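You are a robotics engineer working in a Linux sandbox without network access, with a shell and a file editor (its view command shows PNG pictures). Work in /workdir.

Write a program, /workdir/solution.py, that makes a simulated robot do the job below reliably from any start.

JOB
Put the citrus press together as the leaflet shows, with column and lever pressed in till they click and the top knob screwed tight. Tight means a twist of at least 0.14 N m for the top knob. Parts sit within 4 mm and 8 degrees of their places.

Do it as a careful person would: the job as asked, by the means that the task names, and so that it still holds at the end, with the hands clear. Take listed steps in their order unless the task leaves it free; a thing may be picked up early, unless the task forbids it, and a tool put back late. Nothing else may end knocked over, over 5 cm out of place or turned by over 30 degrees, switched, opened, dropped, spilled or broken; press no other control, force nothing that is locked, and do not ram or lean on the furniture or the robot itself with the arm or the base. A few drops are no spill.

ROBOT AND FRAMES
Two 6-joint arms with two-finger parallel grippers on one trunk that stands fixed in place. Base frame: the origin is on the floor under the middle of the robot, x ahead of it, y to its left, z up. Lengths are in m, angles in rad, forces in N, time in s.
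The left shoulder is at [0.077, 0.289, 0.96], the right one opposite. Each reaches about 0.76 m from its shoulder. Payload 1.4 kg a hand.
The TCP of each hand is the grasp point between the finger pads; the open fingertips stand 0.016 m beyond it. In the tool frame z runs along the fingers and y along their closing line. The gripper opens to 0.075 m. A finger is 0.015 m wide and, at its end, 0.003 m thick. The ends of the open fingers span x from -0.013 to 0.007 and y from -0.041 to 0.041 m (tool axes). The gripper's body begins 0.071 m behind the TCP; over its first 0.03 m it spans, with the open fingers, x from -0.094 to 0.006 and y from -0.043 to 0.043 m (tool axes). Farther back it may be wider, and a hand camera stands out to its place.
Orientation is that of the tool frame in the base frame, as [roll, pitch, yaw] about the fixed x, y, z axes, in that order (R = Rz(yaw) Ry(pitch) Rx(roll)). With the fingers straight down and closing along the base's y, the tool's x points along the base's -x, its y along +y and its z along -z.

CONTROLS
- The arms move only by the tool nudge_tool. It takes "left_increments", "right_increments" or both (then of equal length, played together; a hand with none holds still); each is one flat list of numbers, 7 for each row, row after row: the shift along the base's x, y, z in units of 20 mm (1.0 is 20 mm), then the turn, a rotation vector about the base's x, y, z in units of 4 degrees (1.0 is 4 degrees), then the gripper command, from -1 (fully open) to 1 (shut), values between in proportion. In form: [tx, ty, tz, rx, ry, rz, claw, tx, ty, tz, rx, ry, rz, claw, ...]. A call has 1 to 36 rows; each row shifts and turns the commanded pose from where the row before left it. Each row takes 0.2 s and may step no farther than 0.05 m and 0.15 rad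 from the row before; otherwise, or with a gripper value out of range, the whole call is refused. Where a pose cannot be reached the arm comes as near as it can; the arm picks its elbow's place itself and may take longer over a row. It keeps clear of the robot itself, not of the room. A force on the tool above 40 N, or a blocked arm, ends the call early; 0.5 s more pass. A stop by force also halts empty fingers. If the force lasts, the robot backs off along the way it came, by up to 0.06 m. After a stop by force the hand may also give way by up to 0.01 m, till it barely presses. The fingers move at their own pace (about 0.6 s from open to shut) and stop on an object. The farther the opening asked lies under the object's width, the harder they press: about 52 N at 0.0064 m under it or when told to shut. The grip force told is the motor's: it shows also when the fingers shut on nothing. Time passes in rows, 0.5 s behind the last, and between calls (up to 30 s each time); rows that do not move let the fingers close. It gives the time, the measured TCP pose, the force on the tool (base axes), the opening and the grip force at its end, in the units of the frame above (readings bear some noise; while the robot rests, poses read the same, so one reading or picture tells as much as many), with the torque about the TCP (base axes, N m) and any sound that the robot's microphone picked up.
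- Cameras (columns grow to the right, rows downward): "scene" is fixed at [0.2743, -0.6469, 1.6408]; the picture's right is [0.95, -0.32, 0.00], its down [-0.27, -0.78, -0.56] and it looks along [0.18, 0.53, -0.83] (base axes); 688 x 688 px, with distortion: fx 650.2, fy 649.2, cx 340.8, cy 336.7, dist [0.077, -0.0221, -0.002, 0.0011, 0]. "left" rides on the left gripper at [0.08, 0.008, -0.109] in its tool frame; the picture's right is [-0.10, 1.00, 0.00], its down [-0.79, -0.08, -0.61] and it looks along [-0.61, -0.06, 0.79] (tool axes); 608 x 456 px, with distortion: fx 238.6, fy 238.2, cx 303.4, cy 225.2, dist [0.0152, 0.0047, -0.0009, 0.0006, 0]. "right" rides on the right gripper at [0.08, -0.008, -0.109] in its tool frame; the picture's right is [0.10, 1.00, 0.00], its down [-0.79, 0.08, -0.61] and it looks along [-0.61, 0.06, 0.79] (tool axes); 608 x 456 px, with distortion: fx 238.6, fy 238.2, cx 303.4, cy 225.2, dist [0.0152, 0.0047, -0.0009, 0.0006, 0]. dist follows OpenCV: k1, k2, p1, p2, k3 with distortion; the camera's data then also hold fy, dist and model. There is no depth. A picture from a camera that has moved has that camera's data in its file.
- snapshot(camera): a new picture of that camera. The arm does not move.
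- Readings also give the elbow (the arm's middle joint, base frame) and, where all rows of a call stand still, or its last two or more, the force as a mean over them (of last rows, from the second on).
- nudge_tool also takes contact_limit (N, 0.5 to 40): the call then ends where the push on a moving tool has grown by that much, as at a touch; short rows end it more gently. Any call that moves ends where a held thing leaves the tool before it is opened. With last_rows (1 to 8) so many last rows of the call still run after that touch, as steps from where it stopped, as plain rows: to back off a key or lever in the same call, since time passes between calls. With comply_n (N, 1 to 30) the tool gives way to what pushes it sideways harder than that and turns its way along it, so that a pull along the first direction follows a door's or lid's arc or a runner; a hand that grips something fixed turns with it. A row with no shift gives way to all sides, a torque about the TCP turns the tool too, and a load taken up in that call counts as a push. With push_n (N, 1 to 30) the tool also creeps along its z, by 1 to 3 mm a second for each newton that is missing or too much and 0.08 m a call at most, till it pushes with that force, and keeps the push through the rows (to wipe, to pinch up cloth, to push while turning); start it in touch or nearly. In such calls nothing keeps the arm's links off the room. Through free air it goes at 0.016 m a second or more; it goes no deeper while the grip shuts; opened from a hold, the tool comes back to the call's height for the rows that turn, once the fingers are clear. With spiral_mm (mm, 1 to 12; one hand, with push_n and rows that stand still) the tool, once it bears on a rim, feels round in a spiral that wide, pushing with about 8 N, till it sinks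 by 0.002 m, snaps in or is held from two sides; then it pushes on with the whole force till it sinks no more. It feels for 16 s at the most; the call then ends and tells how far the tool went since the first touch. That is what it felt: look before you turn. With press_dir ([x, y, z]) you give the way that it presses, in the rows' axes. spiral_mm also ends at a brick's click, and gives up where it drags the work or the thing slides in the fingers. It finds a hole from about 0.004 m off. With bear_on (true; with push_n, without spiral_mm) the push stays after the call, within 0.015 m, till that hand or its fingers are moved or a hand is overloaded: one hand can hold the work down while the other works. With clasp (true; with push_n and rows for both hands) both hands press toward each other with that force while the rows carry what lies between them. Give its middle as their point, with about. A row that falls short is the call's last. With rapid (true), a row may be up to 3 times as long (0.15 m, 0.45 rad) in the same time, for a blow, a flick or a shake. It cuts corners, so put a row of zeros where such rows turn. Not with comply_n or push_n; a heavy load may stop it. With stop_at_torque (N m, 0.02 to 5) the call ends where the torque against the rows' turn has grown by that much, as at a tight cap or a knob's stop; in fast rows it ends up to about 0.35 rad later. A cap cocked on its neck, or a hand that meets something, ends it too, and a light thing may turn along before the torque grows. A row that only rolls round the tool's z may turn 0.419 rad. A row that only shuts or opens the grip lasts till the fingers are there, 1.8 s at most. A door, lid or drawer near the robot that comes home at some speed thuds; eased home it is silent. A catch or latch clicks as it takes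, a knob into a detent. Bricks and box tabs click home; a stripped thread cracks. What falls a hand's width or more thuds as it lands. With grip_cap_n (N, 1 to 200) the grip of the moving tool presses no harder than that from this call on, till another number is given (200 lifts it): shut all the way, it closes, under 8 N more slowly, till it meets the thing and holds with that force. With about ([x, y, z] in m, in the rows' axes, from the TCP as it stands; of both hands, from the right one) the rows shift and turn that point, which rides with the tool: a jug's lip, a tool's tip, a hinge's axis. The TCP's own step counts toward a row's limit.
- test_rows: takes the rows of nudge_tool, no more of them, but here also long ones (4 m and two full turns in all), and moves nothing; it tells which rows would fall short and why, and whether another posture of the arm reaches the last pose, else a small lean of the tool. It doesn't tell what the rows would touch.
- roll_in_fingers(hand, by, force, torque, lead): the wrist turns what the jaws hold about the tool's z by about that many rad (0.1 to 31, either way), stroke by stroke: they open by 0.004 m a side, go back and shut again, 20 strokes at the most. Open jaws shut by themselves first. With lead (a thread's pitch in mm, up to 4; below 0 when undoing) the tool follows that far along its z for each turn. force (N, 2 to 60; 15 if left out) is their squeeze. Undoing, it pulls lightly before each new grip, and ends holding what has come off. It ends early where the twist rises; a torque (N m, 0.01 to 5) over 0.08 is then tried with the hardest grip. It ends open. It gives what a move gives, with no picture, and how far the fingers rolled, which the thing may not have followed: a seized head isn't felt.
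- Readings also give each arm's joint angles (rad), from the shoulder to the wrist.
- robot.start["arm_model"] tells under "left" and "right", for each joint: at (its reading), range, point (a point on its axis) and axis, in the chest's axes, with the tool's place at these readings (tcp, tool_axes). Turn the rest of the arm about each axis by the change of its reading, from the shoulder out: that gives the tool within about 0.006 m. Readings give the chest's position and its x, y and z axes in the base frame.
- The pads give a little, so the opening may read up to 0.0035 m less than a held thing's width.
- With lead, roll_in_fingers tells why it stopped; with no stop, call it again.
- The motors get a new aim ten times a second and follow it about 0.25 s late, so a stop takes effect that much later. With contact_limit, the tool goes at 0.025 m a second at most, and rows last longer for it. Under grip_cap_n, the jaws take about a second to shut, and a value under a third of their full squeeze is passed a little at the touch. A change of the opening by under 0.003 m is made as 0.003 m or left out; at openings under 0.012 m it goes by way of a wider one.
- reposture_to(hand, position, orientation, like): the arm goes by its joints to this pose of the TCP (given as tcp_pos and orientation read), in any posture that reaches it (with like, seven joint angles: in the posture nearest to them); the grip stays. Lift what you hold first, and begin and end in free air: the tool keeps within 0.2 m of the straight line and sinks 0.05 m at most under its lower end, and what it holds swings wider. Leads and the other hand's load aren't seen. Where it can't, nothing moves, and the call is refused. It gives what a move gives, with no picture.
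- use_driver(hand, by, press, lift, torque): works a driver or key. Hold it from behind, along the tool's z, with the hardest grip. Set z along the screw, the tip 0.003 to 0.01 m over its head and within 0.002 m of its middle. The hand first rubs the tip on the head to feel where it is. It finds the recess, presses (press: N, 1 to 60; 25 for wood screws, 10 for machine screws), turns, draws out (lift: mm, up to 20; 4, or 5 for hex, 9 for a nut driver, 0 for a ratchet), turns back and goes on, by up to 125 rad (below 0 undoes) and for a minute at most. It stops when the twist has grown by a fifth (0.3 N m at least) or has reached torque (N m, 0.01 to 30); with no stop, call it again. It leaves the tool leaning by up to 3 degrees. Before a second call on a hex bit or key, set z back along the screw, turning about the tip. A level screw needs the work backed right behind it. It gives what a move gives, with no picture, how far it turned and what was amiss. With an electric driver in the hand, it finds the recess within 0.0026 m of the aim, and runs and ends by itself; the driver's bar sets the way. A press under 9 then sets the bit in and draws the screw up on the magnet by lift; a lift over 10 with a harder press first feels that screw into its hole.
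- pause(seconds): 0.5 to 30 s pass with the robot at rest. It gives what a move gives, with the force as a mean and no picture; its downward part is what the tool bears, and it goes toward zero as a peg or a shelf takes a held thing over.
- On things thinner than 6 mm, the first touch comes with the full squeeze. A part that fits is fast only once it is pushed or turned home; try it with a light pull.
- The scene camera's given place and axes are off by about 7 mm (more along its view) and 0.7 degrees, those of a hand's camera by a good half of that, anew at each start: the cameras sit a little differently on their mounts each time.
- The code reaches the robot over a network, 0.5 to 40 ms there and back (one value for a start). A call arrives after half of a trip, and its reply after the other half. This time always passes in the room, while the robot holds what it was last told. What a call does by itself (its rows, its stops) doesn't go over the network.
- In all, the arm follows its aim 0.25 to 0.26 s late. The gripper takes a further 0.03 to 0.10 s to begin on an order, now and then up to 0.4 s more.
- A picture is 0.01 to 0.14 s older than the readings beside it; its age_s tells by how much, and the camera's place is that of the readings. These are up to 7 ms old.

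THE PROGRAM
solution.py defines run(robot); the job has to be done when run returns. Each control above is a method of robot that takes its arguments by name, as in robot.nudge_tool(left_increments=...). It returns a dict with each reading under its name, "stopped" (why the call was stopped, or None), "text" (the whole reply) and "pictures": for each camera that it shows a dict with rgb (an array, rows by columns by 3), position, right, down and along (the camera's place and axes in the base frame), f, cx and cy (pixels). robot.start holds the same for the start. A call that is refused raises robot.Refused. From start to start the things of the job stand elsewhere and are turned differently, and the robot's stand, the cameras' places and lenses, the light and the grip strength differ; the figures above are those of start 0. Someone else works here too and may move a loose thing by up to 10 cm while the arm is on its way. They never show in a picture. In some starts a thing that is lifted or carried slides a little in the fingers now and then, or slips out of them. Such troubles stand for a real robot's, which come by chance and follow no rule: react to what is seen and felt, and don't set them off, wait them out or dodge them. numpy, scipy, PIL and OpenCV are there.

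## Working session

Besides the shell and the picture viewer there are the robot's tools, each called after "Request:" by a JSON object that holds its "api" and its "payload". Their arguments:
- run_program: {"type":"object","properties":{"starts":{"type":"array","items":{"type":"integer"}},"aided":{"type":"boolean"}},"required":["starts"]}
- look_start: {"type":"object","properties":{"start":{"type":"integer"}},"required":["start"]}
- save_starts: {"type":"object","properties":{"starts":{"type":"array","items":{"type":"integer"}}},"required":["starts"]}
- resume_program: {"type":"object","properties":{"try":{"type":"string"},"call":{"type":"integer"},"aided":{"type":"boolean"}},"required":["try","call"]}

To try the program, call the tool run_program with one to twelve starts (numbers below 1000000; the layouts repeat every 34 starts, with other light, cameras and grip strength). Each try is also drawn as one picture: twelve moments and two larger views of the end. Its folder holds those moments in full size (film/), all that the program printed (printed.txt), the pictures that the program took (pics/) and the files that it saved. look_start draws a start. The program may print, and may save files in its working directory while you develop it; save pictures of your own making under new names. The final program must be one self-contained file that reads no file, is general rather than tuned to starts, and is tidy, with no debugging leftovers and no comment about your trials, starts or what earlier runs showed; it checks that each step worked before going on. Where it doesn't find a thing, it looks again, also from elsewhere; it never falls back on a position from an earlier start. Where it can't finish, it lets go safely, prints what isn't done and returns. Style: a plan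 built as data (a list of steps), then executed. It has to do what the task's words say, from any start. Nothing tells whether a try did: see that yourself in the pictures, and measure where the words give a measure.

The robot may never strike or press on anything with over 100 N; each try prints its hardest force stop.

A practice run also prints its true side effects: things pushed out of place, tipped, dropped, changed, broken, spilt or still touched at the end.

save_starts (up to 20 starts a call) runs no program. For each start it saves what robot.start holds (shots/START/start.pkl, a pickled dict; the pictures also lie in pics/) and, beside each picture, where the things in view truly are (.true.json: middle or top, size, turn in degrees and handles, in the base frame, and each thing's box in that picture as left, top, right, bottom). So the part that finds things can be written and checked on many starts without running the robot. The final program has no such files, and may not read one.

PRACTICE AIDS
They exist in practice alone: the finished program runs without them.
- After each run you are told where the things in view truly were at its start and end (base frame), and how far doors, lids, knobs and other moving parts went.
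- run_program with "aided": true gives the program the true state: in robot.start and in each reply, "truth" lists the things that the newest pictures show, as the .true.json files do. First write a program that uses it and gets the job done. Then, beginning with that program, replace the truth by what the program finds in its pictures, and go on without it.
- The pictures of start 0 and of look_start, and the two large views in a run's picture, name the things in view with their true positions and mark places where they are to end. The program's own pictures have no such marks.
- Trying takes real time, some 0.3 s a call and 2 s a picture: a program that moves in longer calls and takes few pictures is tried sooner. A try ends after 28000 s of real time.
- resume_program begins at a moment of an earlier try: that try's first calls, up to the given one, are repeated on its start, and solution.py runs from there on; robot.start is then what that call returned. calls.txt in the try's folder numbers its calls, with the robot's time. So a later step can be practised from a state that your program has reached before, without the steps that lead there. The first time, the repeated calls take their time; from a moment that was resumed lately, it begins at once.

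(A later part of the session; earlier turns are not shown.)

```bash
cd /workdir; cat src/g_ways.py; cat dev/hook.py; cat dev/build.py
```

```text
# ---------------------------------------------------------------- choosing grasps

PICK_RISE, PICK_GAP, DROP_GAP = 0.05, 0.014, 0.010
SKEWS = np.array([-48, -36, -24, -12, 12, 24, 36, 48]) * DEG


def jaw_gap(width, extra):
    return min(FULL_OPEN, width + extra)


def raised(T, height):
    return shift(z=height) @ T


def askew(tools, angles):
    """Tool poses turned about the upright through the middle of their pads."""
    turn, out = turning(2, angles), tools.copy()
    pads = 0.008 * tools[..., :3, 2]
    out[..., :3, :3] = turn @ tools[..., :3, :3]
    out[..., :3, 3] += pads - (turn @ pads[..., None])[..., 0]
    return out


def tightness(clearance, daring):
    return np.where(clearance > 0.002 - 0.003 * daring, 2 * np.maximum(1 - clearance / 0.014, 0) ** 2, np.inf)


def table_cost(grasps, widths, poses, extra, daring):
    """For each grasp and each pose of a part: the cost of coming close to the table. Fingers may point no higher than level."""
    levels, back = np.unique(np.round(poses[:, 2], 5), axis=0, return_inverse=True)
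    lowest = np.zeros((len(grasps), len(levels)))
    for row, (grasp, width) in enumerate(zip(grasps, widths)):
        points, radii = gripper_balls(round(jaw_gap(width, extra), 3), True)
        lowest[row] = ((levels[:, :3] @ carry(grasp, points).T - radii).min(1) + levels[:, 3]) * (levels @ grasp[:, 2] < 0.1)
    return tightness(lowest - TABLE_TOP, daring)[:, back.ravel()]


class Access:
    """What it costs one hand to go straight down to a part with each of some grasps, for each of some poses of the part.
    With skews, the hand comes turned by each of them as well, and the part is to swing into line as the fingers close.
    The more daring, the less room is asked for, at the joints' stops and round the hand."""

    def __init__(self, room, grasps, widths, poses, rise, extra, daring, spare=0.06, skews=(0.0,)):
        self.room, self.grasps, self.widths, self.extra, self.daring = room, grasps, widths, extra, daring
        self.poses, self.skews = np.tile(poses, (len(skews), 1, 1)), np.repeat(skews, len(poses))
        self.heights = np.linspace(0, rise, 3 + int(rise / 0.04))
        self.cost = np.full((len(grasps), len(self.poses)), np.inf)
        self.stage = np.zeros(self.cost.shape, np.int8)
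        self.low = table_cost(grasps, widths, self.poses, extra, daring)
        able = np.isfinite(self.low)
        for rows, columns in (part.T for part in np.array_split(np.argwhere(able), 1 + able.sum() // 10000)):
            q = self.postures(rows, columns, self.heights[[0, len(self.heights) // 2, -1]])
            room_left = leeway(q).min(1)
            awkward = 3 * np.maximum(0.35 - room_left, 0) + 0.1 * np.nan_to_num(q[:, 0, 4:] ** 2).sum(1)
            awkward += self.low[rows, columns] + 2 * abs(self.skews[columns]) + 0.7 * (self.skews[columns] != 0)
            self.cost[rows, columns] = np.where(room_left > spare - 0.05 * daring, awkward, np.inf)

    def best_column(self, row):
        return np.where(self.stage[row] == 2, self.cost[row], np.inf).argmin()

    def postures(self, rows, columns, heights):
        tools = askew(self.poses[columns] @ self.grasps[rows], self.skews[columns])
        return self.room.arm.joints(tools[:, None] + heights[:, None, None] * np.outer(np.eye(4)[2], np.eye(4)[3]))

    def firm_up(self, rows, columns):
        """Take these entries one stage further: a rough look at the lowest pose first, then a close one along the way."""
        stages = np.where(np.isfinite(self.cost[rows, columns]), self.stage[rows, columns], 2)
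        stages[(stages == 1) & (np.cumsum(stages == 1) > 40)] = 2
        for width, fine in itertools.product(np.unique(self.widths[rows]), (0, 1)):
            chosen = (self.widths[rows] == width) & (stages == fine)
            at = rows[chosen], columns[chosen]
            if chosen.any():
                q = self.postures(*at, self.heights if fine else self.heights[:1])
                price = tightness(self.room.clearance(q, jaw_gap(width, self.extra), bool(fine)).min(1), self.daring)
                self.cost[at] += np.maximum(price - self.low[at], 0) if fine else np.where(np.isinf(price), np.inf, 0)
                self.stage[at] += 1


def cheapest_grasps(price, accesses, count=1):
    """The grasps with the least total cost over the accesses, fully checked, as rows and their totals."""
    for impatience in np.linspace(0, 2, 100) ** 2:
        costs = [access.cost + impatience * (access.stage < 2) for access in accesses]
        total = price + sum(cost.min(1) for cost in costs)
        rows = np.argsort(total)[:400]
        rows = rows[np.isfinite(total[rows])]
        columns = [cost[rows].argmin(1) for cost in costs]
        checked = np.all([access.stage[rows, at] == 2 for access, at in zip(accesses, columns)], 0)
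        if checked[:count].all():
            break
        for access, at in zip(accesses, columns):
            access.firm_up(rows, at)
    return rows[checked][:count], total[rows[checked][:count]]


@dataclass
class Leg:
    """One carry. The grasp is the tool's pose in the part's frame turned by `variant`, and so is the goal."""
    hand: str
    grasp: np.ndarray
    width: float
    variant: np.ndarray
    goal: np.ndarray
    cost: float
    final: bool
    skew: float = 0.0


class Ways:
    """The ways to get one part to its seat: at once, or by way of a free spot on the table. What is `coming` will stand in
    the way by the time the part goes onto its seat."""

    def __init__(self, belief, name, seat, rise, area, held=None, shunned=(), coming=(), daring=0):
        self.belief, self.part, self.seat, self.area, self.coming = belief, PARTS[name], seat, area, coming
        self.rise, self.held, self.lies, self.daring = rise, held, belief.pose(name), daring
        self.grasps, price, self.widths = self.part.grasps
        self.price = price + sum(0.5 * (self.widths == leg.width) * (abs(self.grasps - leg.grasp).max((1, 2)) < 0.3)
                                 for leg in shunned)
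        self.in_hand = held and inv(belief.local[name] @ held.variant)

    def room(self, hand, later=False):
        return Room(self.belief, hand, [self.part.name], coming=self.coming if later else ())

    def picks(self, later=False):
        return [Access(self.room(hand, later), self.grasps, self.widths, self.lies @ self.part.alike, PICK_RISE, PICK_GAP,
                       self.daring - later) for hand in HANDS]

    def skewed_picks(self):
        if self.part.turns > 4 and abs(self.lies[2, 2]) > 0.9:
            return []
        return [Access(Room(self.belief, hand), self.grasps, self.widths, self.lies @ self.part.alike, PICK_RISE, FULL_OPEN,
                       self.daring, 0.02, SKEWS) for hand in HANDS]

    @cached_property
    def sources(self):
        return [] if self.held else self.picks()

    @cached_property
    def sinks(self):
        return [Access(self.room(hand, True), self.grasps, self.widths, self.seat @ self.part.alike, self.rise, DROP_GAP,
                       self.daring) for hand in HANDS]

    def least_cost(self, accesses):
        return min((cost for access in accesses for cost in cheapest_grasps(self.price, [access])[1]), default=np.inf)

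    def gets_cut_off(self):
        """Whether the part will be out of reach, or nearly, once that which is coming stands there."""
        later = self.least_cost(self.picks(True))
        return later > 2.5 and min(self.least_cost(self.sources) + 0.7, 9) < later

    def best(self, direct=True):
        """The cheapest first leg; the more roundabout ways are thought of only while there is no good one."""
        options = [lambda: direct and self.direct(), lambda: self.by_table(self.sources, self.part.rest)]
        if not self.held:
            options.append(lambda: self.by_table(self.skewed_picks(), self.part.rest))
        if self.part.turns <= 4:
            options += [lambda rest=rest: self.by_table(self.sources, rest) for rest in self.part.falls[1:]]
        legs = []
        for rank, option in enumerate(options):
            if min((leg.cost for leg in legs), default=np.inf) > 3 + rank:
                legs += filter(None, [option()])
        return min(legs, key=lambda leg: leg.cost, default=None)

    def leg(self, source, row, goal, cost, final):
        if self.held:
            return Leg(self.held.hand, self.in_hand, self.held.width, self.held.variant, goal, cost, final)
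        column = source.best_column(row)
        return Leg(source.room.arm.hand, self.grasps[row], self.widths[row], self.part.alike[column % len(self.part.alike)],
                   goal, cost, final, source.skews[column])

    def held_access(self, poses, rise, spare):
        return Access(self.room(self.held.hand), self.in_hand[None], np.array([self.held.width]), poses, rise, DROP_GAP,
                      self.daring, spare)

    def direct(self):
        if self.held:
            sink = self.held_access(self.seat @ self.part.alike, self.rise, 0.02)
            options = [(None, sink, cheapest_grasps(np.zeros(1), [sink]))]
        else:
            options = [(*ends, cheapest_grasps(self.price, ends)) for ends in zip(self.sources, self.sinks)]
        legs = [self.leg(source, row, sink.poses[sink.best_column(row)], cost, True)
                for source, sink, found in options for row, cost in zip(*found)]
        return min(legs, key=lambda leg: leg.cost, default=None)

    def spots(self, rest, count=260):
        """Poses in which the part can rest clear of all else, each in several like variants, and a cost for each."""
        chance, room = np.random.default_rng(2), self.room("left", True)
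        low, high = self.area.min(0), self.area.max(0)
        outline = carry(rest, self.part.hull[::3])
        middle = shift(*-carry(rest, self.part.balance)[:2])
        spots, costs = [], []
        for _ in range(12 * count):
            spot = shift(*chance.uniform(low, high), TABLE_TOP) @ rot_z(chance.uniform(-np.pi, np.pi)) @ middle
            points = carry(spot, outline)
            if all(cv2.pointPolygonTest(self.area, tuple(p), False) > 0 for p in points[::5, :2]):
                free = room.to_things(points)
                if free > 0.02:
                    spots.append(spot @ rest)
                    costs.append(25 * (0.05 - free))
            if len(spots) == count:
                break
        variants = self.part.alike[::max(1, self.part.turns // 12)]
        return np.reshape(spots, (-1, 1, 4, 4)) @ variants, np.array(costs)

    def by_table(self, sources, rest):
        spots, crowding = self.spots(rest)
        if not len(spots):
            return None
        poses = spots.reshape(-1, 4, 4)

        def onward(end, later, rise, extra):
            low = table_cost(self.grasps, self.widths, spots[0], extra, self.daring).min(1)
            rows, price = cheapest_grasps(self.price + low, [end], 120)
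            room = self.room(end.room.arm.hand, later)
            return end, rows, price - low[rows], Access(room, self.grasps[rows], self.widths[rows], poses, rise, extra, self.daring)

        firsts = ([(None, [0], np.zeros(1), self.held_access(poses, 0.04, 0.06))] if self.held else
                  [onward(source, False, 0.04, DROP_GAP) for source in sources])
        seconds = [onward(sink, True, PICK_RISE, PICK_GAP) for sink in self.sinks]
        sides = [[option for option in side if len(option[1])] for side in (firsts, seconds)]
        if not all(sides):
            return None
        for impatience in np.linspace(0, 2, 80) ** 2:
            tables = [np.vstack([price[:, None] + access.cost + impatience * (2 - access.stage) / 2 for _, _, price, access in side])
                      for side in sides]
            tables = [table.reshape(len(table), len(spots), -1) for table in tables]
            total = crowding + sum(table.min((0, 2)) for table in tables)
            ranked = np.argsort(total)[:60]
            ranked = ranked[np.isfinite(total[ranked])]
            if not len(ranked):
                return None
            sure, chosen = True, []
            for side, table in zip(sides, tables):
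                lines, variant = np.divmod(table[:, ranked].transpose(1, 0, 2).reshape(len(ranked), -1).argmin(1), spots.shape[1])
                columns = ranked * spots.shape[1] + variant
                for end, rows, _, access in side:
                    mine = (lines >= 0) & (lines < len(rows))
                    if mine[0]:
                        sure &= access.stage[lines[0], columns[0]] == 2
                        chosen.append((end, rows[lines[0]], poses[columns[0]]))
                    access.firm_up(lines[mine], columns[mine])
                    lines = lines - len(rows)
            if sure:
                return self.leg(*chosen[0], total[ranked[0]] + 1, False)
        return None


@dataclass
class Sweep:
    """A grasp of an upright round part, and the headings between which the hand can swing it."""
    hand: str
    grasp: np.ndarray
    width: float
    first: float
    last: float

    def tool(self, place, angle):
        return pose(place) @ rot_z(angle) @ self.grasp


def widest_sweep(belief, name, seat):
    """The best way to turn a part clockwise, stroke by stroke, till it is down on its seat; None if there is none."""
    pace, options = 7.5 * DEG, []
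    headings = np.array([pose(seat[:3, 3]) @ rot_z(k * pace) for k in range(48)])
    for hand in HANDS:
        room = Room(belief, hand, [name])
        for grasp, price, width in zip(*PARTS[name].grasps):
            q = room.arm.joints(headings @ grasp)
            able = (leeway(q) > 0.13) & (abs(q[:, 4]) < 1.15) & (grasp[2, 2] < -0.1)
            tips = carry(grasp, gripper_balls(round(width, 3), True)[0])[:, 2].min()
            if price < 1.8 and tips > 0.003 and able.sum() > 2:
                able[able] = room.clearance(q[able], jaw_gap(width, PICK_GAP)) > 0.004
                runs = ndimage.label(np.r_[able, able])[0]
                run = np.flatnonzero(runs == np.bincount(runs[runs > 0], minlength=2).argmax())[:40]
                if able.sum() > 2 and len(run) > 2:
                    merit = np.log(len(run)) - 0.5 * price + 100 * min(tips, 0.006)
                    options.append((merit, Sweep(hand, grasp, width, run[-1] * pace, run[0] * pace)))
    return max(options, key=lambda option: option[0], default=(0, None))[1]


# ======================= DEV HOOKS
import pickle, os, time, hashlib
np.set_printoptions(precision=1,suppress=True,linewidth=200)
_NAME={'press base':'base','ring arm':'ring arm','press head':'head','square spacer':'spacer','rubber buffer':'buffer','juice cup':'cup','juice funnel':'funnel','strainer cone':'strainer','top knob':'knob','return spring':'spring','square column':'column','press lever':'lever','press leaflet':'leaflet'}
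_CEN={'base':(0,-55,22.5),'ring arm':(0,-51,13.5),'head':(7,-47.5,22.5),'column':(0,0,108),'lever':(0,0,71),'leaflet':(0,0,132.5)}
def _truepose(t):
    n=_NAME[t['name']]; c=np.array(_CEN.get(n,(0,0,t['size'][2]*500)))*MM; R=rot_z(t['yaw']*DEG)
    if n=='column': R=R@rot_y(-np.pi/2)
    if n=='lever': R=R@rot_x(-np.pi/2)
    ctr=np.array(t['centre'])
    if n not in('column','lever') and abs(t['foot_top_z'][0]-0.74)<0.0006: ctr[2]=0.74+c[2]
    return shift(*ctr)@R@shift(*-c)
_LOG=open('log.txt','w'); _T0=time.time(); _RIG=[]; _TRUTH={}; _N=[0]
def log(*a): print('%6.1f'%(_RIG[0].reply['t'] if _RIG else 0),*a,file=_LOG,flush=True)
def tw(A,B): t=twist_between(A,B); return np.r_[t[:3]*1e3,t[3:]/DEG]
try:
    for _n,_g in pickle.load(open(_GRASPS,'rb')).items(): PARTS[_n].__dict__['grasps']=_g
except Exception as e: print('no grasp cache',e)
class _Robot:
    def __init__(s,r): s.r=r; s.start=r.start; s.Refused=r.Refused; s.keep(r.start)
    def keep(s,r):
        for t in r.get('truth') or []:
            if t['name'] in _NAME: _TRUTH[_NAME[t['name']]]=t
    def __getattr__(s,k):
        def f(**a):
            r=getattr(s.r,k)(**a); s.keep(r); _N[0]+=1
            odd={k:v for k,v in r.items() if v and not any(x in k for x in('tcp_pos','orientation','wrist_force','moment','opening','grasp_force','joint','elbow','chest','mean force','pictures','truth')) and k not in('t','text','stops so far') and not k.startswith('stopped in')}
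            if odd and k!='snapshot': log('  REPLY',_N[0],odd)
            return r
        return f
_vi=View.__init__
def _v(s,c,p): _vi(s,c,p); s.rgb=np.asarray(p['rgb'],np.uint8)
View.__init__=_v
import resource
_init=Rig.__init__
def _i(s,robot): _init(s,_Robot(robot)); _RIG[:]=[s]
Rig.__init__=_i
_study=Rig.study; os.makedirs('o',exist_ok=True)
def _s(s,view,first=(),**k):
    if k: return _study(s,view,first,**k)
    import copy
    pickle.dump((view.camera,view.rgb.astype(np.uint8),view.focal,view.middle,view.lens,view.told,s.belief.__dict__|{'arms':{h:a.__dict__ for h,a in s.belief.arms.items()}},{h:s.opening(h) for h in HANDS},dict(_TRUTH)),open(f'o/{_N[0]:04d}_{view.camera}.pkl','wb'))
    F=_study(s,view,first); view.pose=s.belief.pose(view.camera+' camera')
    im=cv2.resize(view.rgb[...,::-1].astype(np.uint8),None,fx=2,fy=2,interpolation=cv2.INTER_CUBIC)
    for n,f in F.items():
        if len(f.trace) and n in s.belief.local:
            for p in view.project(carry(s.belief.pose(n),f.trace.points)): cv2.circle(im,tuple(np.round(((p+0.5)*2-0.5)*4).astype(int)),2,(0,255,0) if f.good else (0,0,255),-1,cv2.LINE_AA,2)
    cv2.imwrite(f'o/{_N[0]:04d}_{view.camera}.jpg',im[:560] if view.camera!='scene' else im,[1,88])
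    log(' look',_N[0],view.camera,' '.join(f"{n[:3]}{'' if f.good else '!'}:{f.support:.2f}/{f.surprise:.1f}" for n,f in F.items() if f.seen))
    return F
Rig.study=_s
def truth(*names):
    r=_RIG[0]; r.robot.snapshot(camera='scene')
    for n in names: t=_TRUTH[n]; log('  TRUTH',n,t['centre'],t['yaw'],t['tilt'],t['foot_top_z'],{k:v for k,v in t.items() if k not in('name','centre','yaw','tilt','foot_top_z','size')})

def checkpoint(tag,**more):
    r=_RIG[0]; r.note(r.robot.pause(seconds=0.5))
    d={k:v for k,v in r.__dict__.items() if k not in('robot','reply','belief')}
    b=r.belief.__dict__|{'arms':{h:a.__dict__ for h,a in r.belief.arms.items()}}
    pickle.dump((d,b,_N[0],dict(_TRUTH),more),open(f'cp_{_N[0]}.pkl','wb')); log('CHECKPOINT',tag,_N[0])
def restore(robot,path):
    d,b,_N[0],t,more=pickle.load(open(path,'rb')); _TRUTH.update(t)
    r=Rig.__new__(Rig); r.__dict__.update(d); r.robot=_Robot(robot); r.belief=B=Belief(); arms=b.pop('arms'); B.__dict__.update(b)
    for h in HANDS: B.arms[h].__dict__.update(arms[h])
    r.__dict__.setdefault('adrift',{h:False for h in HANDS}); r.__dict__.setdefault('clicks',0); r.note(robot.start); r.__dict__.setdefault('wanted',{h:r.joints(h) for h in HANDS}); _RIG[:]=[r]; return r,more
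def wrench(rig,h):
    r=rig.reply; return np.r_[r[h+'_wrist_force'],r[h+'_moment']]
def _tr(s,step,level):
    h=s.hands.held.hand if s.hands.held else None; o=s.off_seat(step)
    log('  z',round(level*1e3),'off',np.r_[o[:3]*1e3,o[3:]/DEG],'F',wrench(s.rig,h)[:3] if h else '','push %.0f'%(9.81*(s.belief.arms[h].mass-s.belief.arms[h].load)) if h else '')
    if _TRUTH and abs(level-step.entry+0.001)<1e-6:
        s.rig.robot.snapshot(camera='scene'); t=_TRUTH[step.part]; B=_truepose(_TRUTH['base']); c=carry(s.belief.pose(step.part),np.array(_CEN.get(step.part,(0,0,0)))*MM)
        bel=carry(inv(s.belief.pose('base')),c); tru=carry(inv(B),np.array(t['centre'])); log('  TRUE-BEL',B[:3,:3]@(tru-bel)*1e3,'yaw',t['yaw']-_TRUTH['base']['yaw'],'tilt',t['tilt'])
Fitter.trace=_tr
def _wrap(cls,name,fmt):
    f=getattr(cls,name)
    def g(s,*a,**k):
        t=time.process_time(); n=_N[0]; r=f(s,*a,**k); m=fmt(s,r,*a)
        if m is not None: log(name,m,'cpu %.1f calls %d'%(time.process_time()-t,_N[0]-n))
        return r
    setattr(cls,name,g)
def _azt(T):
    out=np.cross(T[:3,1],UP); return round(np.arctan2(out[1],out[0])/DEG),round(np.arctan2(T[:3,2]@unit(out),-T[2,2])/DEG)
_wrap(Ways,'best',lambda s,r,*a:r and f'{s.part.name} {r.hand} skew {r.skew/DEG:.0f} cost {r.cost:.1f} final {r.final} w {r.width*1e3:.0f} at {r.grasp[:3,3]*1e3} pick {_azt(s.lies@r.variant@r.grasp)} place {_azt(r.goal@r.grasp)} {r.goal[:2,3]*1e3}')
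_wrap(Hands,'take',lambda s,r,name,leg,*a:f'{name} opening {s.rig.opening(leg.hand)*1e3:.1f} inhand {tw(leg.grasp,inv(s.belief.local[name]@leg.variant))} F {wrench(s.rig,leg.hand)[:3]} dz {tw(s.rig.reading(leg.hand),s.rig.aim[leg.hand])[2]:.1f}')
_wrap(Rig,'settle',lambda s,r,h,goal,*a:f'{r} {tw(goal,s.tool(h))} bias {s.bias[h]*1e3}')
_wrap(Hands,"watch",lambda s,r,h,target,*w:f'{r} {(s.belief.pose(h+" camera")[:3,3]-target)*1e3}')
_MOV=open('moves.txt','w'); _play=Rig.play
def _p(s,hand,aims,**o):
    n=_N[0]; r=_play(s,hand,aims,**o); q=backward(hand,aims[-1])
    with np.printoptions(precision=3): a=str(s.joints(hand))
    print(n+1,_N[0],hand[0],len(aims),a,'dq',(q-s.joints(hand))*1e3,'F',wrench(s,hand),'op %.1f'%(s.opening(hand)*1e3),(r or '')[:60],file=_MOV,flush=True); return r
Rig.play=_p
_wrap(Finder,'admit',lambda s,r,name,T:f'{name} {carry(T,PARTS[name].mesh.centre)*1e3} up {T[2,:3]}')
_wrap(Finder,'find_among',lambda s,r,name,*a:f'{name} {r}')
_wrap(Finder,'search',lambda s,r,*a:'done' if a or not hasattr(s,'_once') and not setattr(s,'_once',1) else None)
_wrap(Ways,'by_table',lambda s,r,*a:r and f'{s.part.name} {r.hand} cost {r.cost:.1f}')
_co=Fitter.carry_out
def _c(s,action,step):
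    n=_N[0]; fit=action is Fitter.fit
    if fit: log('=====',step.part)
    _co(s,action,step)
    if fit: log('DONE',step.part,'off',s.off_seat(step)*[1e3,1e3,1e3,57,57,57])
    if _N[0]>n: checkpoint(action.__name__+' '+step.part,area=s.area,done=PLAN.index((action,step))+1,eyes=s.finder.eyes,clicks_before=s.clicks_before)
Fitter.carry_out=_c
def run(robot):
    done=0
    if robot.start['t']>1:
        f=open('/workdir/dev/cp').read().split(); rig,more=restore(robot,f'/workdir/runs/{f[0]}/cp_{f[1]}.pkl'); fitter=Fitter(rig)
        fitter.area,done,fitter.finder.eyes,fitter.clicks_before=more['area'],more['done'],more['eyes'],more['clicks_before']
        fitter.finder.met=set(PARTS)
        if len(f)>2:
            import glob
            b=pickle.load(open(glob.glob(f'/workdir/runs/{f[0]}/o/{int(f[2]):04d}_*.pkl')[0],'rb'))[6]; arms=b.pop('arms'); B=rig.belief; B.__dict__.update(b)
            for h in HANDS: B.arms[h].__dict__.update(arms[h])
            rig.note(robot.start); _N[0]=int(f[2])
            for h in HANDS: rig.asked[h]=rig.opening(h); rig.anchor(h)
    else: fitter=Fitter(Rig(robot))
    left=PLAN[done:]
    stop=open('/workdir/dev/stop').read().strip() if os.path.exists('/workdir/dev/stop') else ''
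    if stop: left=left[:[i for i,(a,st) in enumerate(left) if a is Fitter.fit and st.part==stop][0]+1]
    try:
        while left: fitter.carry_out(*left[0]); left.pop(0)
    except Snag as snag: print(f"Stopped: {snag}. Not mounted: {', '.join(step.part for a,step in left)}."); log('STOPPED',snag)
    except Exception:
        import traceback; log(traceback.format_exc()); raise
    fitter.stand_back(); log('END cpu',round(time.process_time()),'wall',round(time.time()-_T0),'calls',_N[0],'MB',resource.getrusage(0).ru_maxrss//1024)
_ws=widest_sweep
def widest_sweep(*a):
    t=time.process_time(); r=_ws(*a); log('sweep',r and (r.hand,_azt(r.grasp),r.grasp[:3,3]*1e3,round(r.first/DEG),round(r.last/DEG)),'cpu %.1f'%(time.process_time()-t)); return r
# usage: build.py [dev files...]  -> solution.py
import sys,glob,hashlib,os,subprocess
src=''.join(open(f).read() for f in sorted(glob.glob('/workdir/src/*.py')))
if len(sys.argv)>1:
    key=open('/workdir/dev/gkey').read().strip(); f=f'/workdir/dev/gr_{key}.pkl'
    if not os.path.exists(f): subprocess.run(['python','-c','import sys;sys.path.insert(0,"/workdir/dev");from lib import *;cached()'])
    src+=f'\n_GRASPS={f!r}\n'+''.join(open('/workdir/dev/'+f+'.py').read() for f in sys.argv[1:])
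else:
    import re
    src=re.sub(r'(?m)^ *(log|self\.trace)\(.*\n','',src).replace('    def trace(self, step, level):\n        pass\n\n','')
open('/workdir/solution.py','w').write(src); compile(src,'s','exec'); print(len(src.splitlines()),'lines')
```

```bash
cd /workdir; ls runs | tail -8; cat dev/sm dev/lg dev/ov; dev/sm 044
```

```text
044_start18
044_start19
044_start20
044_start22
044_start23
044_start24
044_start25
044_start26
#!/bin/bash
# sm RUNNUMBER : snags of each start
for d in /workdir/runs/$1_start*; do echo "== $(basename $d) $(grep -E 'END' $d/log.txt | tr -s ' ')"; grep -E "SNAG|STOPPED|Traceback|doubted|REPLY.*(stopped|thud|crack)" $d/log.txt | tr -s ' ' | cut -c1-130; done
#!/bin/bash
# lg run [from-pattern] [n]: log without the long look lines
sed -n "/${2:-.}/,\$p" /workdir/runs/$1*/log.txt | sed -E 's/  +/ /g; s/cpu [0-9.]+ //' | awk '/ look /{print substr($0,1,'${W:-0}'); next} {print substr($0,1,170)}' | grep -v '^$' | head -${3:-90}
#!/usr/bin/env python
# ov RUN look... -> v/a.png (overlays)
import sys,glob,cv2,numpy as np
ims=[cv2.imread(glob.glob(f'/workdir/runs/{sys.argv[1]}/o/{int(n):04d}_*.jpg')[0]) for n in sys.argv[2:]]
ims=[cv2.resize(i if i.shape[0]<700 else i[250:1100],(780,360) if i.shape[0]<700 else (583,360),interpolation=cv2.INTER_AREA) for i in ims]
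ims=[np.pad(i,((0,0),(0,780-i.shape[1]),(0,0))) for i in ims]
if len(ims)%2: ims.append(ims[0]*0)
cv2.imwrite('/workdir/v/a.png',np.vstack([np.hstack(ims[i:i+2]) for i in range(0,len(ims),2)]))
== 044_start18 1075.8 END cpu 145 wall 1574 calls 591 MB 509
 101.2 SNAG not found: base, column, cup, spacer, ring arm, funnel, strainer, spring, head, buffer, knob, lever, leaflet
 963.0 REPLY 524 {'stopped': 'stopped in row 23 (right hand): the held thing left the tool; the commanded pose is now the measured
 979.5 REPLY 533 {'stopped': 'stopped in row 31 (right hand): the held thing left the tool; the commanded pose is now the measured
 999.5 REPLY 542 {'stopped': 'stopped in row 28 (right hand): the held thing left the tool; the commanded pose is now the measured
== 044_start19 1426.0 END cpu 259 wall 1587 calls 753 MB 501
 171.3 REPLY 81 {'stopped': 'stopped in row 7 (right hand): the held thing left the tool; the commanded pose is now the measured o
 177.7 SNAG stopped in row 7 (right hand): the held thing left the tool; the commanded pose is now the measured one
 224.8 REPLY 104 {'stopped': 'stopped in row 5 (left hand): the held thing left the tool; the commanded pose is now the measured o
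 228.6 SNAG the cup slipped out of the fingers
 412.7 REPLY 212 {'stopped': 'stopped in row 5 (right hand): the held thing left the tool; the commanded pose is now the measured 
 414.9 SNAG the ring arm slipped out of the fingers
 600.2 SNAG the strainer is not on its seat
 745.8 SNAG not found: strainer
 861.0 SNAG not found: strainer
 970.8 SNAG not found: strainer
1084.9 SNAG not found: strainer
1198.7 SNAG not found: strainer
1310.3 SNAG not found: strainer
1418.6 SNAG not found: strainer
1418.6 STOPPED the strainer gives too much trouble
== 044_start20 1028.9 END cpu 138 wall 1576 calls 565 MB 494
== 044_start22  961.0 END cpu 120 wall 1628 calls 556 MB 500
== 044_start23  983.7 END cpu 123 wall 1458 calls 514 MB 487
== 044_start24 1068.4 END cpu 129 wall 1651 calls 595 MB 470
 479.1 SNAG the spring is not on its seat
== 044_start25 1078.5 END cpu 137 wall 1695 calls 604 MB 499
 320.4 SNAG the ring arm jams
 359.2 SNAG the ring arm jams
== 044_start26  974.7 END cpu 129 wall 1514 calls 539 MB 513
 878.9 REPLY 475 {'stopped': 'stopped in row 24 (right hand): the held thing left the tool; the commanded pose is now the measured
```

```bash
cd /workdir; W=110 dev/lg 044_start25 "===== ring" 75
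```

```text
 229.7 ===== ring arm
 229.7 look 136 scene lea:0.71/1.1 rin:0.83/0.2 str:0.68/0.2 fun:0.69/0.1 col:0.51/0.2 bas:0.68/0.1 lev:0.69/0
 229.7 by_table ring arm left cost 3.2 calls 0
 229.7 best ring arm left skew 0 cost 3.2 final False w 38 at [ 0. -4. 27.] pick (33, -5) place (-89, -5) [263.6 214.7] calls 0
 243.6 look 140 left rin:0.80/0.8 buf:0.86/2.5
 245.7 settle True [ 0.3 -0.1 -1.1 -0.1 -0. 0.1] bias [ 0.7 2.5 -2.5 -5.2 0.8 0.3] calls 1
 245.7 look 143 left rin:0.79/0.8 buf:0.88/0.7
 246.8 settle True [ 0.9 -0.8 -0.6 -0.1 -0.1 -0.1] bias [ 0.7 2.5 -2.5 -5.2 0.8 0.3] calls 0
 249.8 look 147 left rin:0.78/0.5 buf:0.84/1.3
 249.8 take ring arm opening 37.6 inhand [ 0.1 0.1 -1.3 -0.2 0.1 0.1] F [ 0.8 -0.2 -3.5] dz 9.8 calls 11
 249.8 by_table ring arm left cost 2.6 calls 0
 249.8 best ring arm left skew 0 cost 2.6 final False w 38 at [ 0.1 -3.9 25.7] pick (33, -5) place (-89, -5) [263.6 214.7] calls 0
 258.9 look 149 left lea:0.96/0.4 bas:0.73/1.5 rin:0.75/0.3 col:0.66/0.4 kno:0.51/1.3 buf:0.84/1.0 spa:0.80/0.
 261.4 settle True [ 0.6 -1.3 -0. 0.3 -0. -0.2] bias [ 1.7 -0.9 -0.3 -5.4 0.5 0.9] calls 1
 266.0 look 156 left lea:0.97/1.3 bas:0.79/0.9 col:0.57/0.5 kno:0.52/1.0 spa:0.83/0.6 buf:0.86/1.0 rin:0.80/0.
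 266.0 best ring arm right skew 0 cost 1.3 final True w 38 at [ 0. -12. 27.] pick (91, 55) place (13, 55) [457.7 -13.2] calls 0
 280.1 look 160 right rin:0.74/0.8 kno:0.46/0.9
 282.9 settle True [-0.7 -0.6 -1.3 -0.2 0.3 0.1] bias [-1.1 3.5 4.7 -3. 1.6 -1.2] calls 2
 282.9 look 164 right rin:0.55/2.4 kno:0.47/1.2
 284.9 settle True [ 0.1 0.4 0.9 0.3 -0. 0.3] bias [-1.3 2.6 5.2 -7.5 4.6 -2.7] calls 1
 287.9 look 169 right rin:0.65/1.9 kno:0.37/2.3
 287.9 take ring arm opening 37.6 inhand [-0. 1.7 2.1 -3.9 -0. 0. ] F [ 0.2 0.3 -3.1] dz 19.4 calls 13
 287.9 best ring arm right skew 0 cost 1.4 final True w 38 at [ -0. -10.3 29.1] pick (92, 56) place (13, 51) [457.7 -13.2] calls 0
 293.4 look 171 right lea:0.60/1.6 rin:0.62/0.1 col:0.40/1.0
 295.0 look 173 right lea:0.62/1.4 rin:0.61/0.1 col:0.59/1.0
 300.6 watch True [-60.6 262.5 74.8] calls 1
 300.6 look 175 left lea:0.62/2.8 rin:0.84/1.2 col:0.52/1.0 hea:0.53/1.2 fun:0.66/0.9 spr:0.47/0.2 str:0.68/0.
 303.2 settle True [-0.1 0.2 -0.5 0. 0.2 0. ] bias [-0.5 1.1 5.2 4.5 2.2 -1.2] calls 3
 304.1 z 136 off [ 0.6 1.5 138.6 0.1 -0.4 0. ] F [ 3.5 2.9 -0.3] push 0
 305.0 z 131 off [ -0.8 -0.8 133.5 0.2 0.5 0.2] F [0.2 1.1 0.5] push 2
 306.0 z 131 off [ -1.4 0.5 127.3 0.3 0.4 0.3] F [ 0.6 0.4 -0.5] push 3
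 306.7 z 125 off [ -0.4 0.2 124.8 0.3 0.2 0.2] F [-1.2 -1.9 -2.5] push 0
 308.2 z 100 off [ -0.2 -0.2 102.1 0.3 -0. 0. ] F [ 4.5 4.2 -0.6] push 0
 309.6 z 75 off [-0.3 0.5 77.7 0.4 -0.1 0.1] F [ 0.3 -0.5 -0.4] push 0
 310.9 z 50 off [-0.8 0.7 53. 0.3 -0.2 0.1] F [ 0.1 0.2 -0.9] push 0
 312.3 z 25 off [-0.5 0.6 27. 0.2 -0.1 0.1] F [ 0.5 0.8 -1.5] push 0
 313.6 z 0 off [ 0.3 0.5 8.8 0.5 -0.6 0.1] F [-3.4 -1.2 3.5] push 0
 314.5 z 8 off [ 0.3 -0.2 9.4 0.4 -0.7 0. ] F [-2.8 -1.7 3.2] push 5
 317.1 z 8 off [ 0.3 0.1 9.4 0.3 -0.7 -0.1] F [-3.8 -2.4 4.3] push 7
 320.4 z 8 off [ 0.4 0.8 8.6 0.7 -1. -0.2] F [-3.8 -2.1 5.2] push 10
 320.4 SNAG the ring arm jams
 326.7 look 194 scene lea:0.72/0.9 bas:0.67/0.1 fun:0.73/0.1 cup:0.58/0.2 str:0.65/0.2 rin:0.64/0.4 lev:0.75/0
 331.9 best ring arm right skew 0 cost 1.4 final True w 38 at [ -0. -10.2 29.2] pick (12, 53) place (13, 51) [457.8 -13.2] calls 0
 333.1 look 197 right lea:0.67/1.1 rin:0.65/1.6 col:0.47/0.2
 334.7 look 199 right lea:0.61/1.5 rin:0.65/0.2 col:0.58/1.9
 340.3 watch True [-61.7 263.4 72.8] calls 1
 340.3 look 201 left lea:0.54/2.2 rin:0.85/0.8 col:0.54/1.3 hea:0.50/1.4 fun:0.66/1.0 spr:0.44/0.3 str:0.63/0.
 343.0 settle True [-0.4 -0.5 -1.8 -0.2 0.2 0.1] bias [0.7 3.1 6.1 3.7 2.8 0.1] calls 3
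 343.9 z 136 off [ -1.1 2.3 136.3 0.3 0. 0.2] F [-2.2 -4. -2.6] push 0
 344.9 z 131 off [ -0.5 -1.3 129.7 -0.1 0.3 -0.1] F [ 1.6 0.5 -1.6] push 2
 345.6 z 125 off [ -0.6 -0.1 124.6 -0.1 0.1 0.1] F [ 0. 1.3 -1.2] push 0
 347.1 z 100 off [ 0.4 -0.9 100.6 0.1 -0. -0.1] F [ 4.7 4.5 -0.6] push 0
 348.4 z 75 off [-0.4 0.1 75.7 0.1 -0.1 0.1] F [-2.1 -1.7 -1.2] push 0
 349.7 z 50 off [ 0.6 -1.3 51.3 0. -0.1 0. ] F [0.4 1.3 0.9] push 0
 351.1 z 25 off [-0.2 0. 27.5 0.2 -0.3 0.2] F [ 0.8 0.8 -0.1] push 0
 352.4 z 0 off [ 0.3 -0.2 9. 0.5 -0.7 0.1] F [-3.3 -0.8 4.4] push 0
 353.3 z 8 off [-0.3 0.5 9.8 0.4 -0.7 0.1] F [-3.1 -3.2 4.4] push 5
 355.9 z 8 off [ 0.8 -0.2 9.1 0.7 -0.9 -0.3] F [-2. -0.9 4.1] push 7
 359.2 z 8 off [ 0.2 0.8 8.3 0.8 -1.2 -0.4] F [-2.4 -1.4 7.7] push 10
 359.2 SNAG the ring arm jams
 365.5 look 219 scene lea:0.72/0.9 bas:0.66/0.1 fun:0.73/0.1 cup:0.63/0.1 str:0.64/0.2 rin:0.64/0.4 spa:0.90/0
 370.7 by_table ring arm right cost 3.5 calls 0
 370.7 best ring arm right skew 0 cost 3.5 final False w 38 at [ -0.1 -10. 31.5] pick (12, 52) place (37, 50) [368.5 290.6] calls 0
 377.7 look 222 right rin:0.62/0.2 buf:0.77/1.5
 381.1 settle True [-0.1 0.4 1.1 0.2 0.1 -0.1] bias [ 1.1 6.5 4.2 4.9 -0.8 0.4] calls 2
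 385.7 look 230 right rin:0.78/2.2 buf:0.74/2.4
 385.7 best ring arm left skew 0 cost 2.5 final True w 7 at [ -2. -117.5 24. ] pick (-53, 25) place (-77, 25) [457.8 -13.5] calls 0
 399.3 look 234 left lea:0.85/1.4 rin:0.84/0.8 bas:0.62/1.1 spa:0.81/0.2 buf:0.83/0.1 fun:0.57/0.6 cup:0.65/0.
 400.9 settle True [ 1. 0.2 1.1 -0.2 0.1 0.2] bias [0. 0. 0. 0. 0. 0.] calls 0
 400.9 look 236 left rin:0.83/1.1 lea:0.83/2.4 bas:0.67/0.4 buf:0.85/0.5 fun:0.60/1.1 spa:0.78/0.3 str:0.56/0.
 402.6 settle True [-0.8 0.3 0.3 -0.1 0.1 0. ] bias [0. 0. 0. 0. 0. 0.] calls 0
 405.1 look 240 left lea:0.87/1.2 bas:0.72/0.7 rin:0.82/1.3 fun:0.65/0.5 buf:0.81/0.3 str:0.53/0.4 spa:0.89/0.
 405.1 take ring arm opening 7.6 inhand [-1.9 0.3 0.6 -0.4 0.5 0.6] F [ 2.9 -1.4 -4.9] dz 6.4 calls 10
 405.1 best ring arm left skew 0 cost 0.0 final True w 7 at [ -3.9 -117.2 24.6] pick (-52, 24) place (-77, 24) [457.8 -13.5] calls 0
 410.1 look 242 left lea:0.65/1.2 bas:0.75/1.1 col:0.66/1.5 cup:0.70/0.6 spa:0.73/1.3 hea:0.69/0.3 rin:0.81/0.
```

```bash
cd /workdir; W=130 dev/lg 044_start24 "===== spring" 50
```

```text
 402.2 ===== spring
 402.2 look 246 scene lea:0.64/0.5 bas:0.63/0.2 hea:0.54/0.2 rin:0.46/0.2 col:0.50/0.1 cup:0.71/0.1 spa:0.76/0.2 fun:0.70/0.1 str:
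 402.2 best spring right skew 0 cost 0.3 final True w 36 at [ 0. -8. 33.8] pick (32, 50) place (19, 50) [ 480.3 -143.9] calls 0
 417.4 look 250 right lea:0.85/2.2 buf:0.83/0.9 spr:0.44/2.0
 418.6 settle True [-0.6 1.2 -4.3 0.3 0.2 0.1] bias [ 3.4 12.8 -4.6 -11.2 -1.1 5.5] calls 0
 418.6 look 252 right lea:0.85/0.7 spr:0.43/1.1 buf:0.74/0.9
 422.0 settle False [-1.1 -1.4 -2.7 -0.4 0.5 -0.2] bias [ 1.4 1.8 -6. 5.1 -2.5 2.5] calls 3
 425.7 look 259 right lea:0.62/2.7 buf:0.69/3.4 spr:0.52/1.7
 425.7 take spring opening 35.1 inhand [ 0. -0.5 -3.4 -0.3 -0.8 -0.1] F [ 1. 0.8 -1.9] dz 8.6 calls 13
 425.7 best spring right skew 0 cost 0.0 final True w 36 at [ 0. -8.5 30.4] pick (32, 49) place (19, 50) [ 480.3 -143.9] calls 0
 430.6 look 261 right lea:0.77/1.7 col:0.68/0.5 spr:0.54/0.5 buf:0.83/0.5
 432.0 look 263 right lea:0.68/2.8 col:0.51/3.1 spr:0.55/0.4 buf:0.79/1.1 rin:0.82/0.6
 437.5 watch True [-60.7 206. 31.1] calls 1
 437.5 look 265 left lea:0.86/0.8 col:0.48/1.7 spr:0.39/1.2 hea:0.55/0.7 kno:0.59/0.3
 440.1 settle True [ 0.9 -0.2 1.1 0. -0.1 -0.1] bias [ 0.1 3. -0.5 -3.2 -1.1 2.3] calls 3
 441.2 z 109 off [ 1.9 0.1 112. 0.2 -0.3 -0. ] F [0.9 0.4 0.9] push 0
 442.1 z 104 off [ 1.7 1.7 111.4 0.2 -0.3 0.1] F [-3.5 -0.9 -1.2] push 2
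 443.1 z 104 off [ 1.9 0.9 112.1 0.4 -0.5 0.1] F [2.8 1.2 2.2] push 3
 444.8 z 104 off [ 1.1 2.3 111.1 0.6 -0.9 0.2] F [5.9 1.5 1.8] push 3
 447.0 z 104 off [ 1.1 1.1 111. 1. -1. 0.4] F [1.6 0.6 1.1] push 3
 449.5 z 104 off [ 0.7 0.2 109.7 0.9 -0.8 0. ] F [0.4 0.4 1.6] push 4
 453.3 z 104 off [-2. -1.1 98.2 0.3 0.5 -0.1] F [ 1. 1.5 -0.4] push 4
 454.6 z 75 off [ 2.4 0.6 90.1 1. -1.9 0.1] F [-2. -0.5 5.2] push 0
 455.6 z 83 off [ 0.5 -0.1 88.7 0.6 -0.6 0.2] F [ 1.5 -0.1 2.4] push 5
 458.1 z 83 off [ 0.8 0.2 88.4 1.1 -1.2 0.3] F [2. 0.8 4.8] push 7
 461.5 z 83 off [ 1.6 0.3 76.7 0.9 -0.5 -0.1] F [4.3 1.6 3.3] push 10
 463.0 z 50 off [ 3.1 0.5 60.7 1.3 -2.1 0.3] F [1. 0.8 1.7] push 0
 464.0 z 58 off [-0.1 0.3 57.2 1. -1.1 0.1] F [3.5 0.9 1.5] push 5
 465.7 z 25 off [ 0.4 0.7 33.4 0.8 -1.7 0.1] F [ 0.6 -0.2 1.5] push 0
 466.7 z 33 off [ 0.4 0.4 34.1 0.8 -1.6 -0. ] F [3.7 1.2 1.7] push 5
 469.2 z 33 off [-0.3 -0.5 27.9 0.8 -0.6 -0.4] F [4.5 3.1 1.2] push 7
 470.8 z 0 off [ 0.6 -0.1 8.8 1. -1.7 0.1] F [1.7 0.8 0.7] push 0
 471.7 z 8 off [-0.2 0.1 9.6 0.7 -1. 0.1] F [5.4 2.4 0.5] push 5
 474.3 z 8 off [ 0.5 -0.2 6.3 1.1 -1.1 -0. ] F [5.1 2.7 2.9] push 7
 475.2 z 0 off [ 0. 1. 3.7 1. -1.3 0.1] F [1.6 0.7 1.1] push 4
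 479.1 look 292 right lea:0.58/4.4 str!:0.15/1.0 rin:0.42/5.0 fun!:0.13/0.8 col:0.46/2.2 spr:0.45/1.7
 479.1 look 293 left lea:0.81/0.5 col:0.47/0.5 kno:0.61/0.3
 479.1 z 0 off [ 0.9 -0.1 -12.7 0.8 -2. 0.3] F 
 479.1 SNAG the spring is not on its seat
 506.1 find_among spring True calls 0
 506.1 look 306 scene lea:0.64/0.4 bas:0.68/0.3 rin:0.41/0.1 fun:0.68/0.4 col:0.46/0.1 str:0.63/0.4 cup:0.69/0.1 spa:0.78/0.1 spr:
 506.1 DONE spring off [-0.3 0.8 -1.9 3.6 0.9 -4.4]
 509.3 CHECKPOINT fit spring 307
 509.3 ===== head
 509.3 look 308 scene lea:0.65/0.4 bas:0.69/0.2 rin:0.43/0.1 fun:0.69/0.3 col:0.46/0.0 str:0.64/0.4 cup:0.69/0.1 spa:0.78/0.1 spr:
 509.3 by_table head right cost 2.2 calls 0
 509.3 best head right skew 0 cost 2.2 final False w 16 at [ -0. -33. 30.] pick (-56, -5) place (-135, -5) [ 508.8 -524.5] calls 0
 517.9 look 311 right hea:0.68/0.9 kno:0.61/1.6 lev:0.78/1.0
 519.3 settle True [ 0.7 -0.1 2. -0.2 -0.1 0.2] bias [0. 0. 0. 0. 0. 0.] calls 0
 519.3 look 313 right hea:0.68/0.8 kno:0.62/1.1
```

```bash
cd /workdir; dev/ov 044_start25 173 175 194 201; ls runs/044_start25 runs/044_start25/film; grep -n "" runs/044_start25/moves.txt | awk -F'[: ]' '$2>=176 && $2<=193' | cut -c1-200
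```

```text
runs/044_start25:
calls.txt
cp_135.pkl
cp_265.pkl
cp_293.pkl
cp_323.pkl
cp_35.pkl
cp_359.pkl
cp_389.pkl
cp_419.pkl
cp_551.pkl
cp_602.pkl
cp_70.pkl
cp_97.pkl
film
film.png
log.txt
moves.txt
o
pics
printed.txt
solution.py

runs/044_start25/film:
00_0s.png
01_63s.png
02_119s.png
03_163s.png
04_225s.png
05_327s.png
06_433s.png
07_600s.png
08_652s.png
09_765s.png
10_950s.png
11_1079s.png
118:176 176 r 1 [ 0.729  0.241  1.693  0.362 -0.39   0.362] dq [ -4.8  -7.   -1.7 -28.7  -1.8  -8.8] F [ 0.4  0.7  0.4  0.  -0.   0. ] op 37.6 
119:177 177 r 1 [ 0.724  0.243  1.703  0.355 -0.375  0.353] dq [ -1.5 -10.  -11.1 -11.6  -4.5  -1.9] F [ 0.7  1.5 -0.8  0.   0.  -0. ] op 37.6 
120:178 178 r 1 [ 0.727  0.242  1.693  0.368 -0.383  0.36 ] dq [  0.9 -16.2  -9.4 -19.4 -10.9   1. ] F [-2.6 -1.6 -3.   0.1 -0.1  0. ] op 37.6 
121:179 179 r 2 [ 0.73   0.242  1.703  0.349 -0.389  0.358] dq [ -1.8 -13.4  -1.7 -24.1  -4.8   1.2] F [ 3.5  2.9 -0.3  0.   0.   0. ] op 37.6 
122:180 180 r 2 [ 0.723  0.242  1.716  0.349 -0.373  0.359] dq [ 0.8 -4.7 -3.7 11.3 -5.5  0.7] F [ 0.2  1.1  0.5  0.  -0.1 -0. ] op 37.6 
123:181 181 r 2 [ 0.726  0.246  1.738  0.323 -0.374  0.36 ] dq [  2.2   8.1  -6.5  22.  -10.3   0.1] F [ 0.6  0.4 -0.5  0.  -0.1  0. ] op 37.6 
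124:182 182 r 1 [ 0.725  0.247  1.747  0.305 -0.376  0.36 ] dq [  3.8  -6.5  -8.9 -23.4 -17.1  -1. ] F [-1.2 -1.9 -2.5 -0.   0.  -0. ] op 37.6 
125:183 183 r 4 [ 0.727  0.265  1.82   0.212 -0.381  0.362] dq [  2.7  -2.6  -6.9 -26.3 -12.4  -2. ] F [ 4.5  4.2 -0.6 -0.   0.  -0.1] op 37.6 
126:184 184 r 4 [ 0.73   0.294  1.884  0.116 -0.383  0.363] dq [  1.1  -1.7  -6.5 -25.7 -11.2  -3. ] F [ 0.3 -0.5 -0.4  0.   0.   0. ] op 37.6 
127:185 185 r 4 [ 0.732  0.331  1.942  0.021 -0.385  0.364] dq [ -0.4   0.5  -8.2 -25.5  -9.6  -4.4] F [ 0.1  0.2 -0.9  0.  -0.  -0. ] op 37.6 
128:186 186 r 4 [ 0.733  0.381  1.987 -0.071 -0.386  0.364] dq [ -0.7  -3.   -5.9 -26.7  -9.1  -5.7] F [ 0.5  0.8 -1.5  0.  -0.  -0. ] op 37.6 
129:187 187 r 4 [ 0.733  0.419  2.025 -0.157 -0.388  0.363] dq [  0.   14.2  -5.8 -33.6  -8.3  -4.6] F [-3.4 -1.2  3.5  0.   0.  -0. ] op 37.6 
130:188 188 r 2 [ 0.733  0.419  2.028 -0.156 -0.389  0.362] dq [-0.4 27.3  1.9 57.  10.6 -2.4] F [-2.8 -1.7  3.2  0.2 -0.4  0. ] op 37.6 
131:189 189 r 10 [ 0.734  0.421  2.026 -0.153 -0.391  0.362] dq [-4.2 28.9 16.4 70.9 20.1 -1.6] F [-3.8 -2.4  4.3  0.3 -0.7 -0. ] op 37.6 
132:190 190 r 14 [ 0.735  0.424  2.035 -0.168 -0.393  0.366] dq [ -1.9  44.2  25.7 119.6  27.9  -3. ] F [-3.8 -2.1  5.2  0.3 -1.1 -0. ] op 37.6 
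133:193 193 l 21 [ 0.355 -0.454  1.898  1.399  0.001 -0.001] dq [-2.6 -1.1  3.5  5.   3.5 -2.1] F [-1.2 -1.   0.7  0.  -0.   0. ] op 51.7 
```

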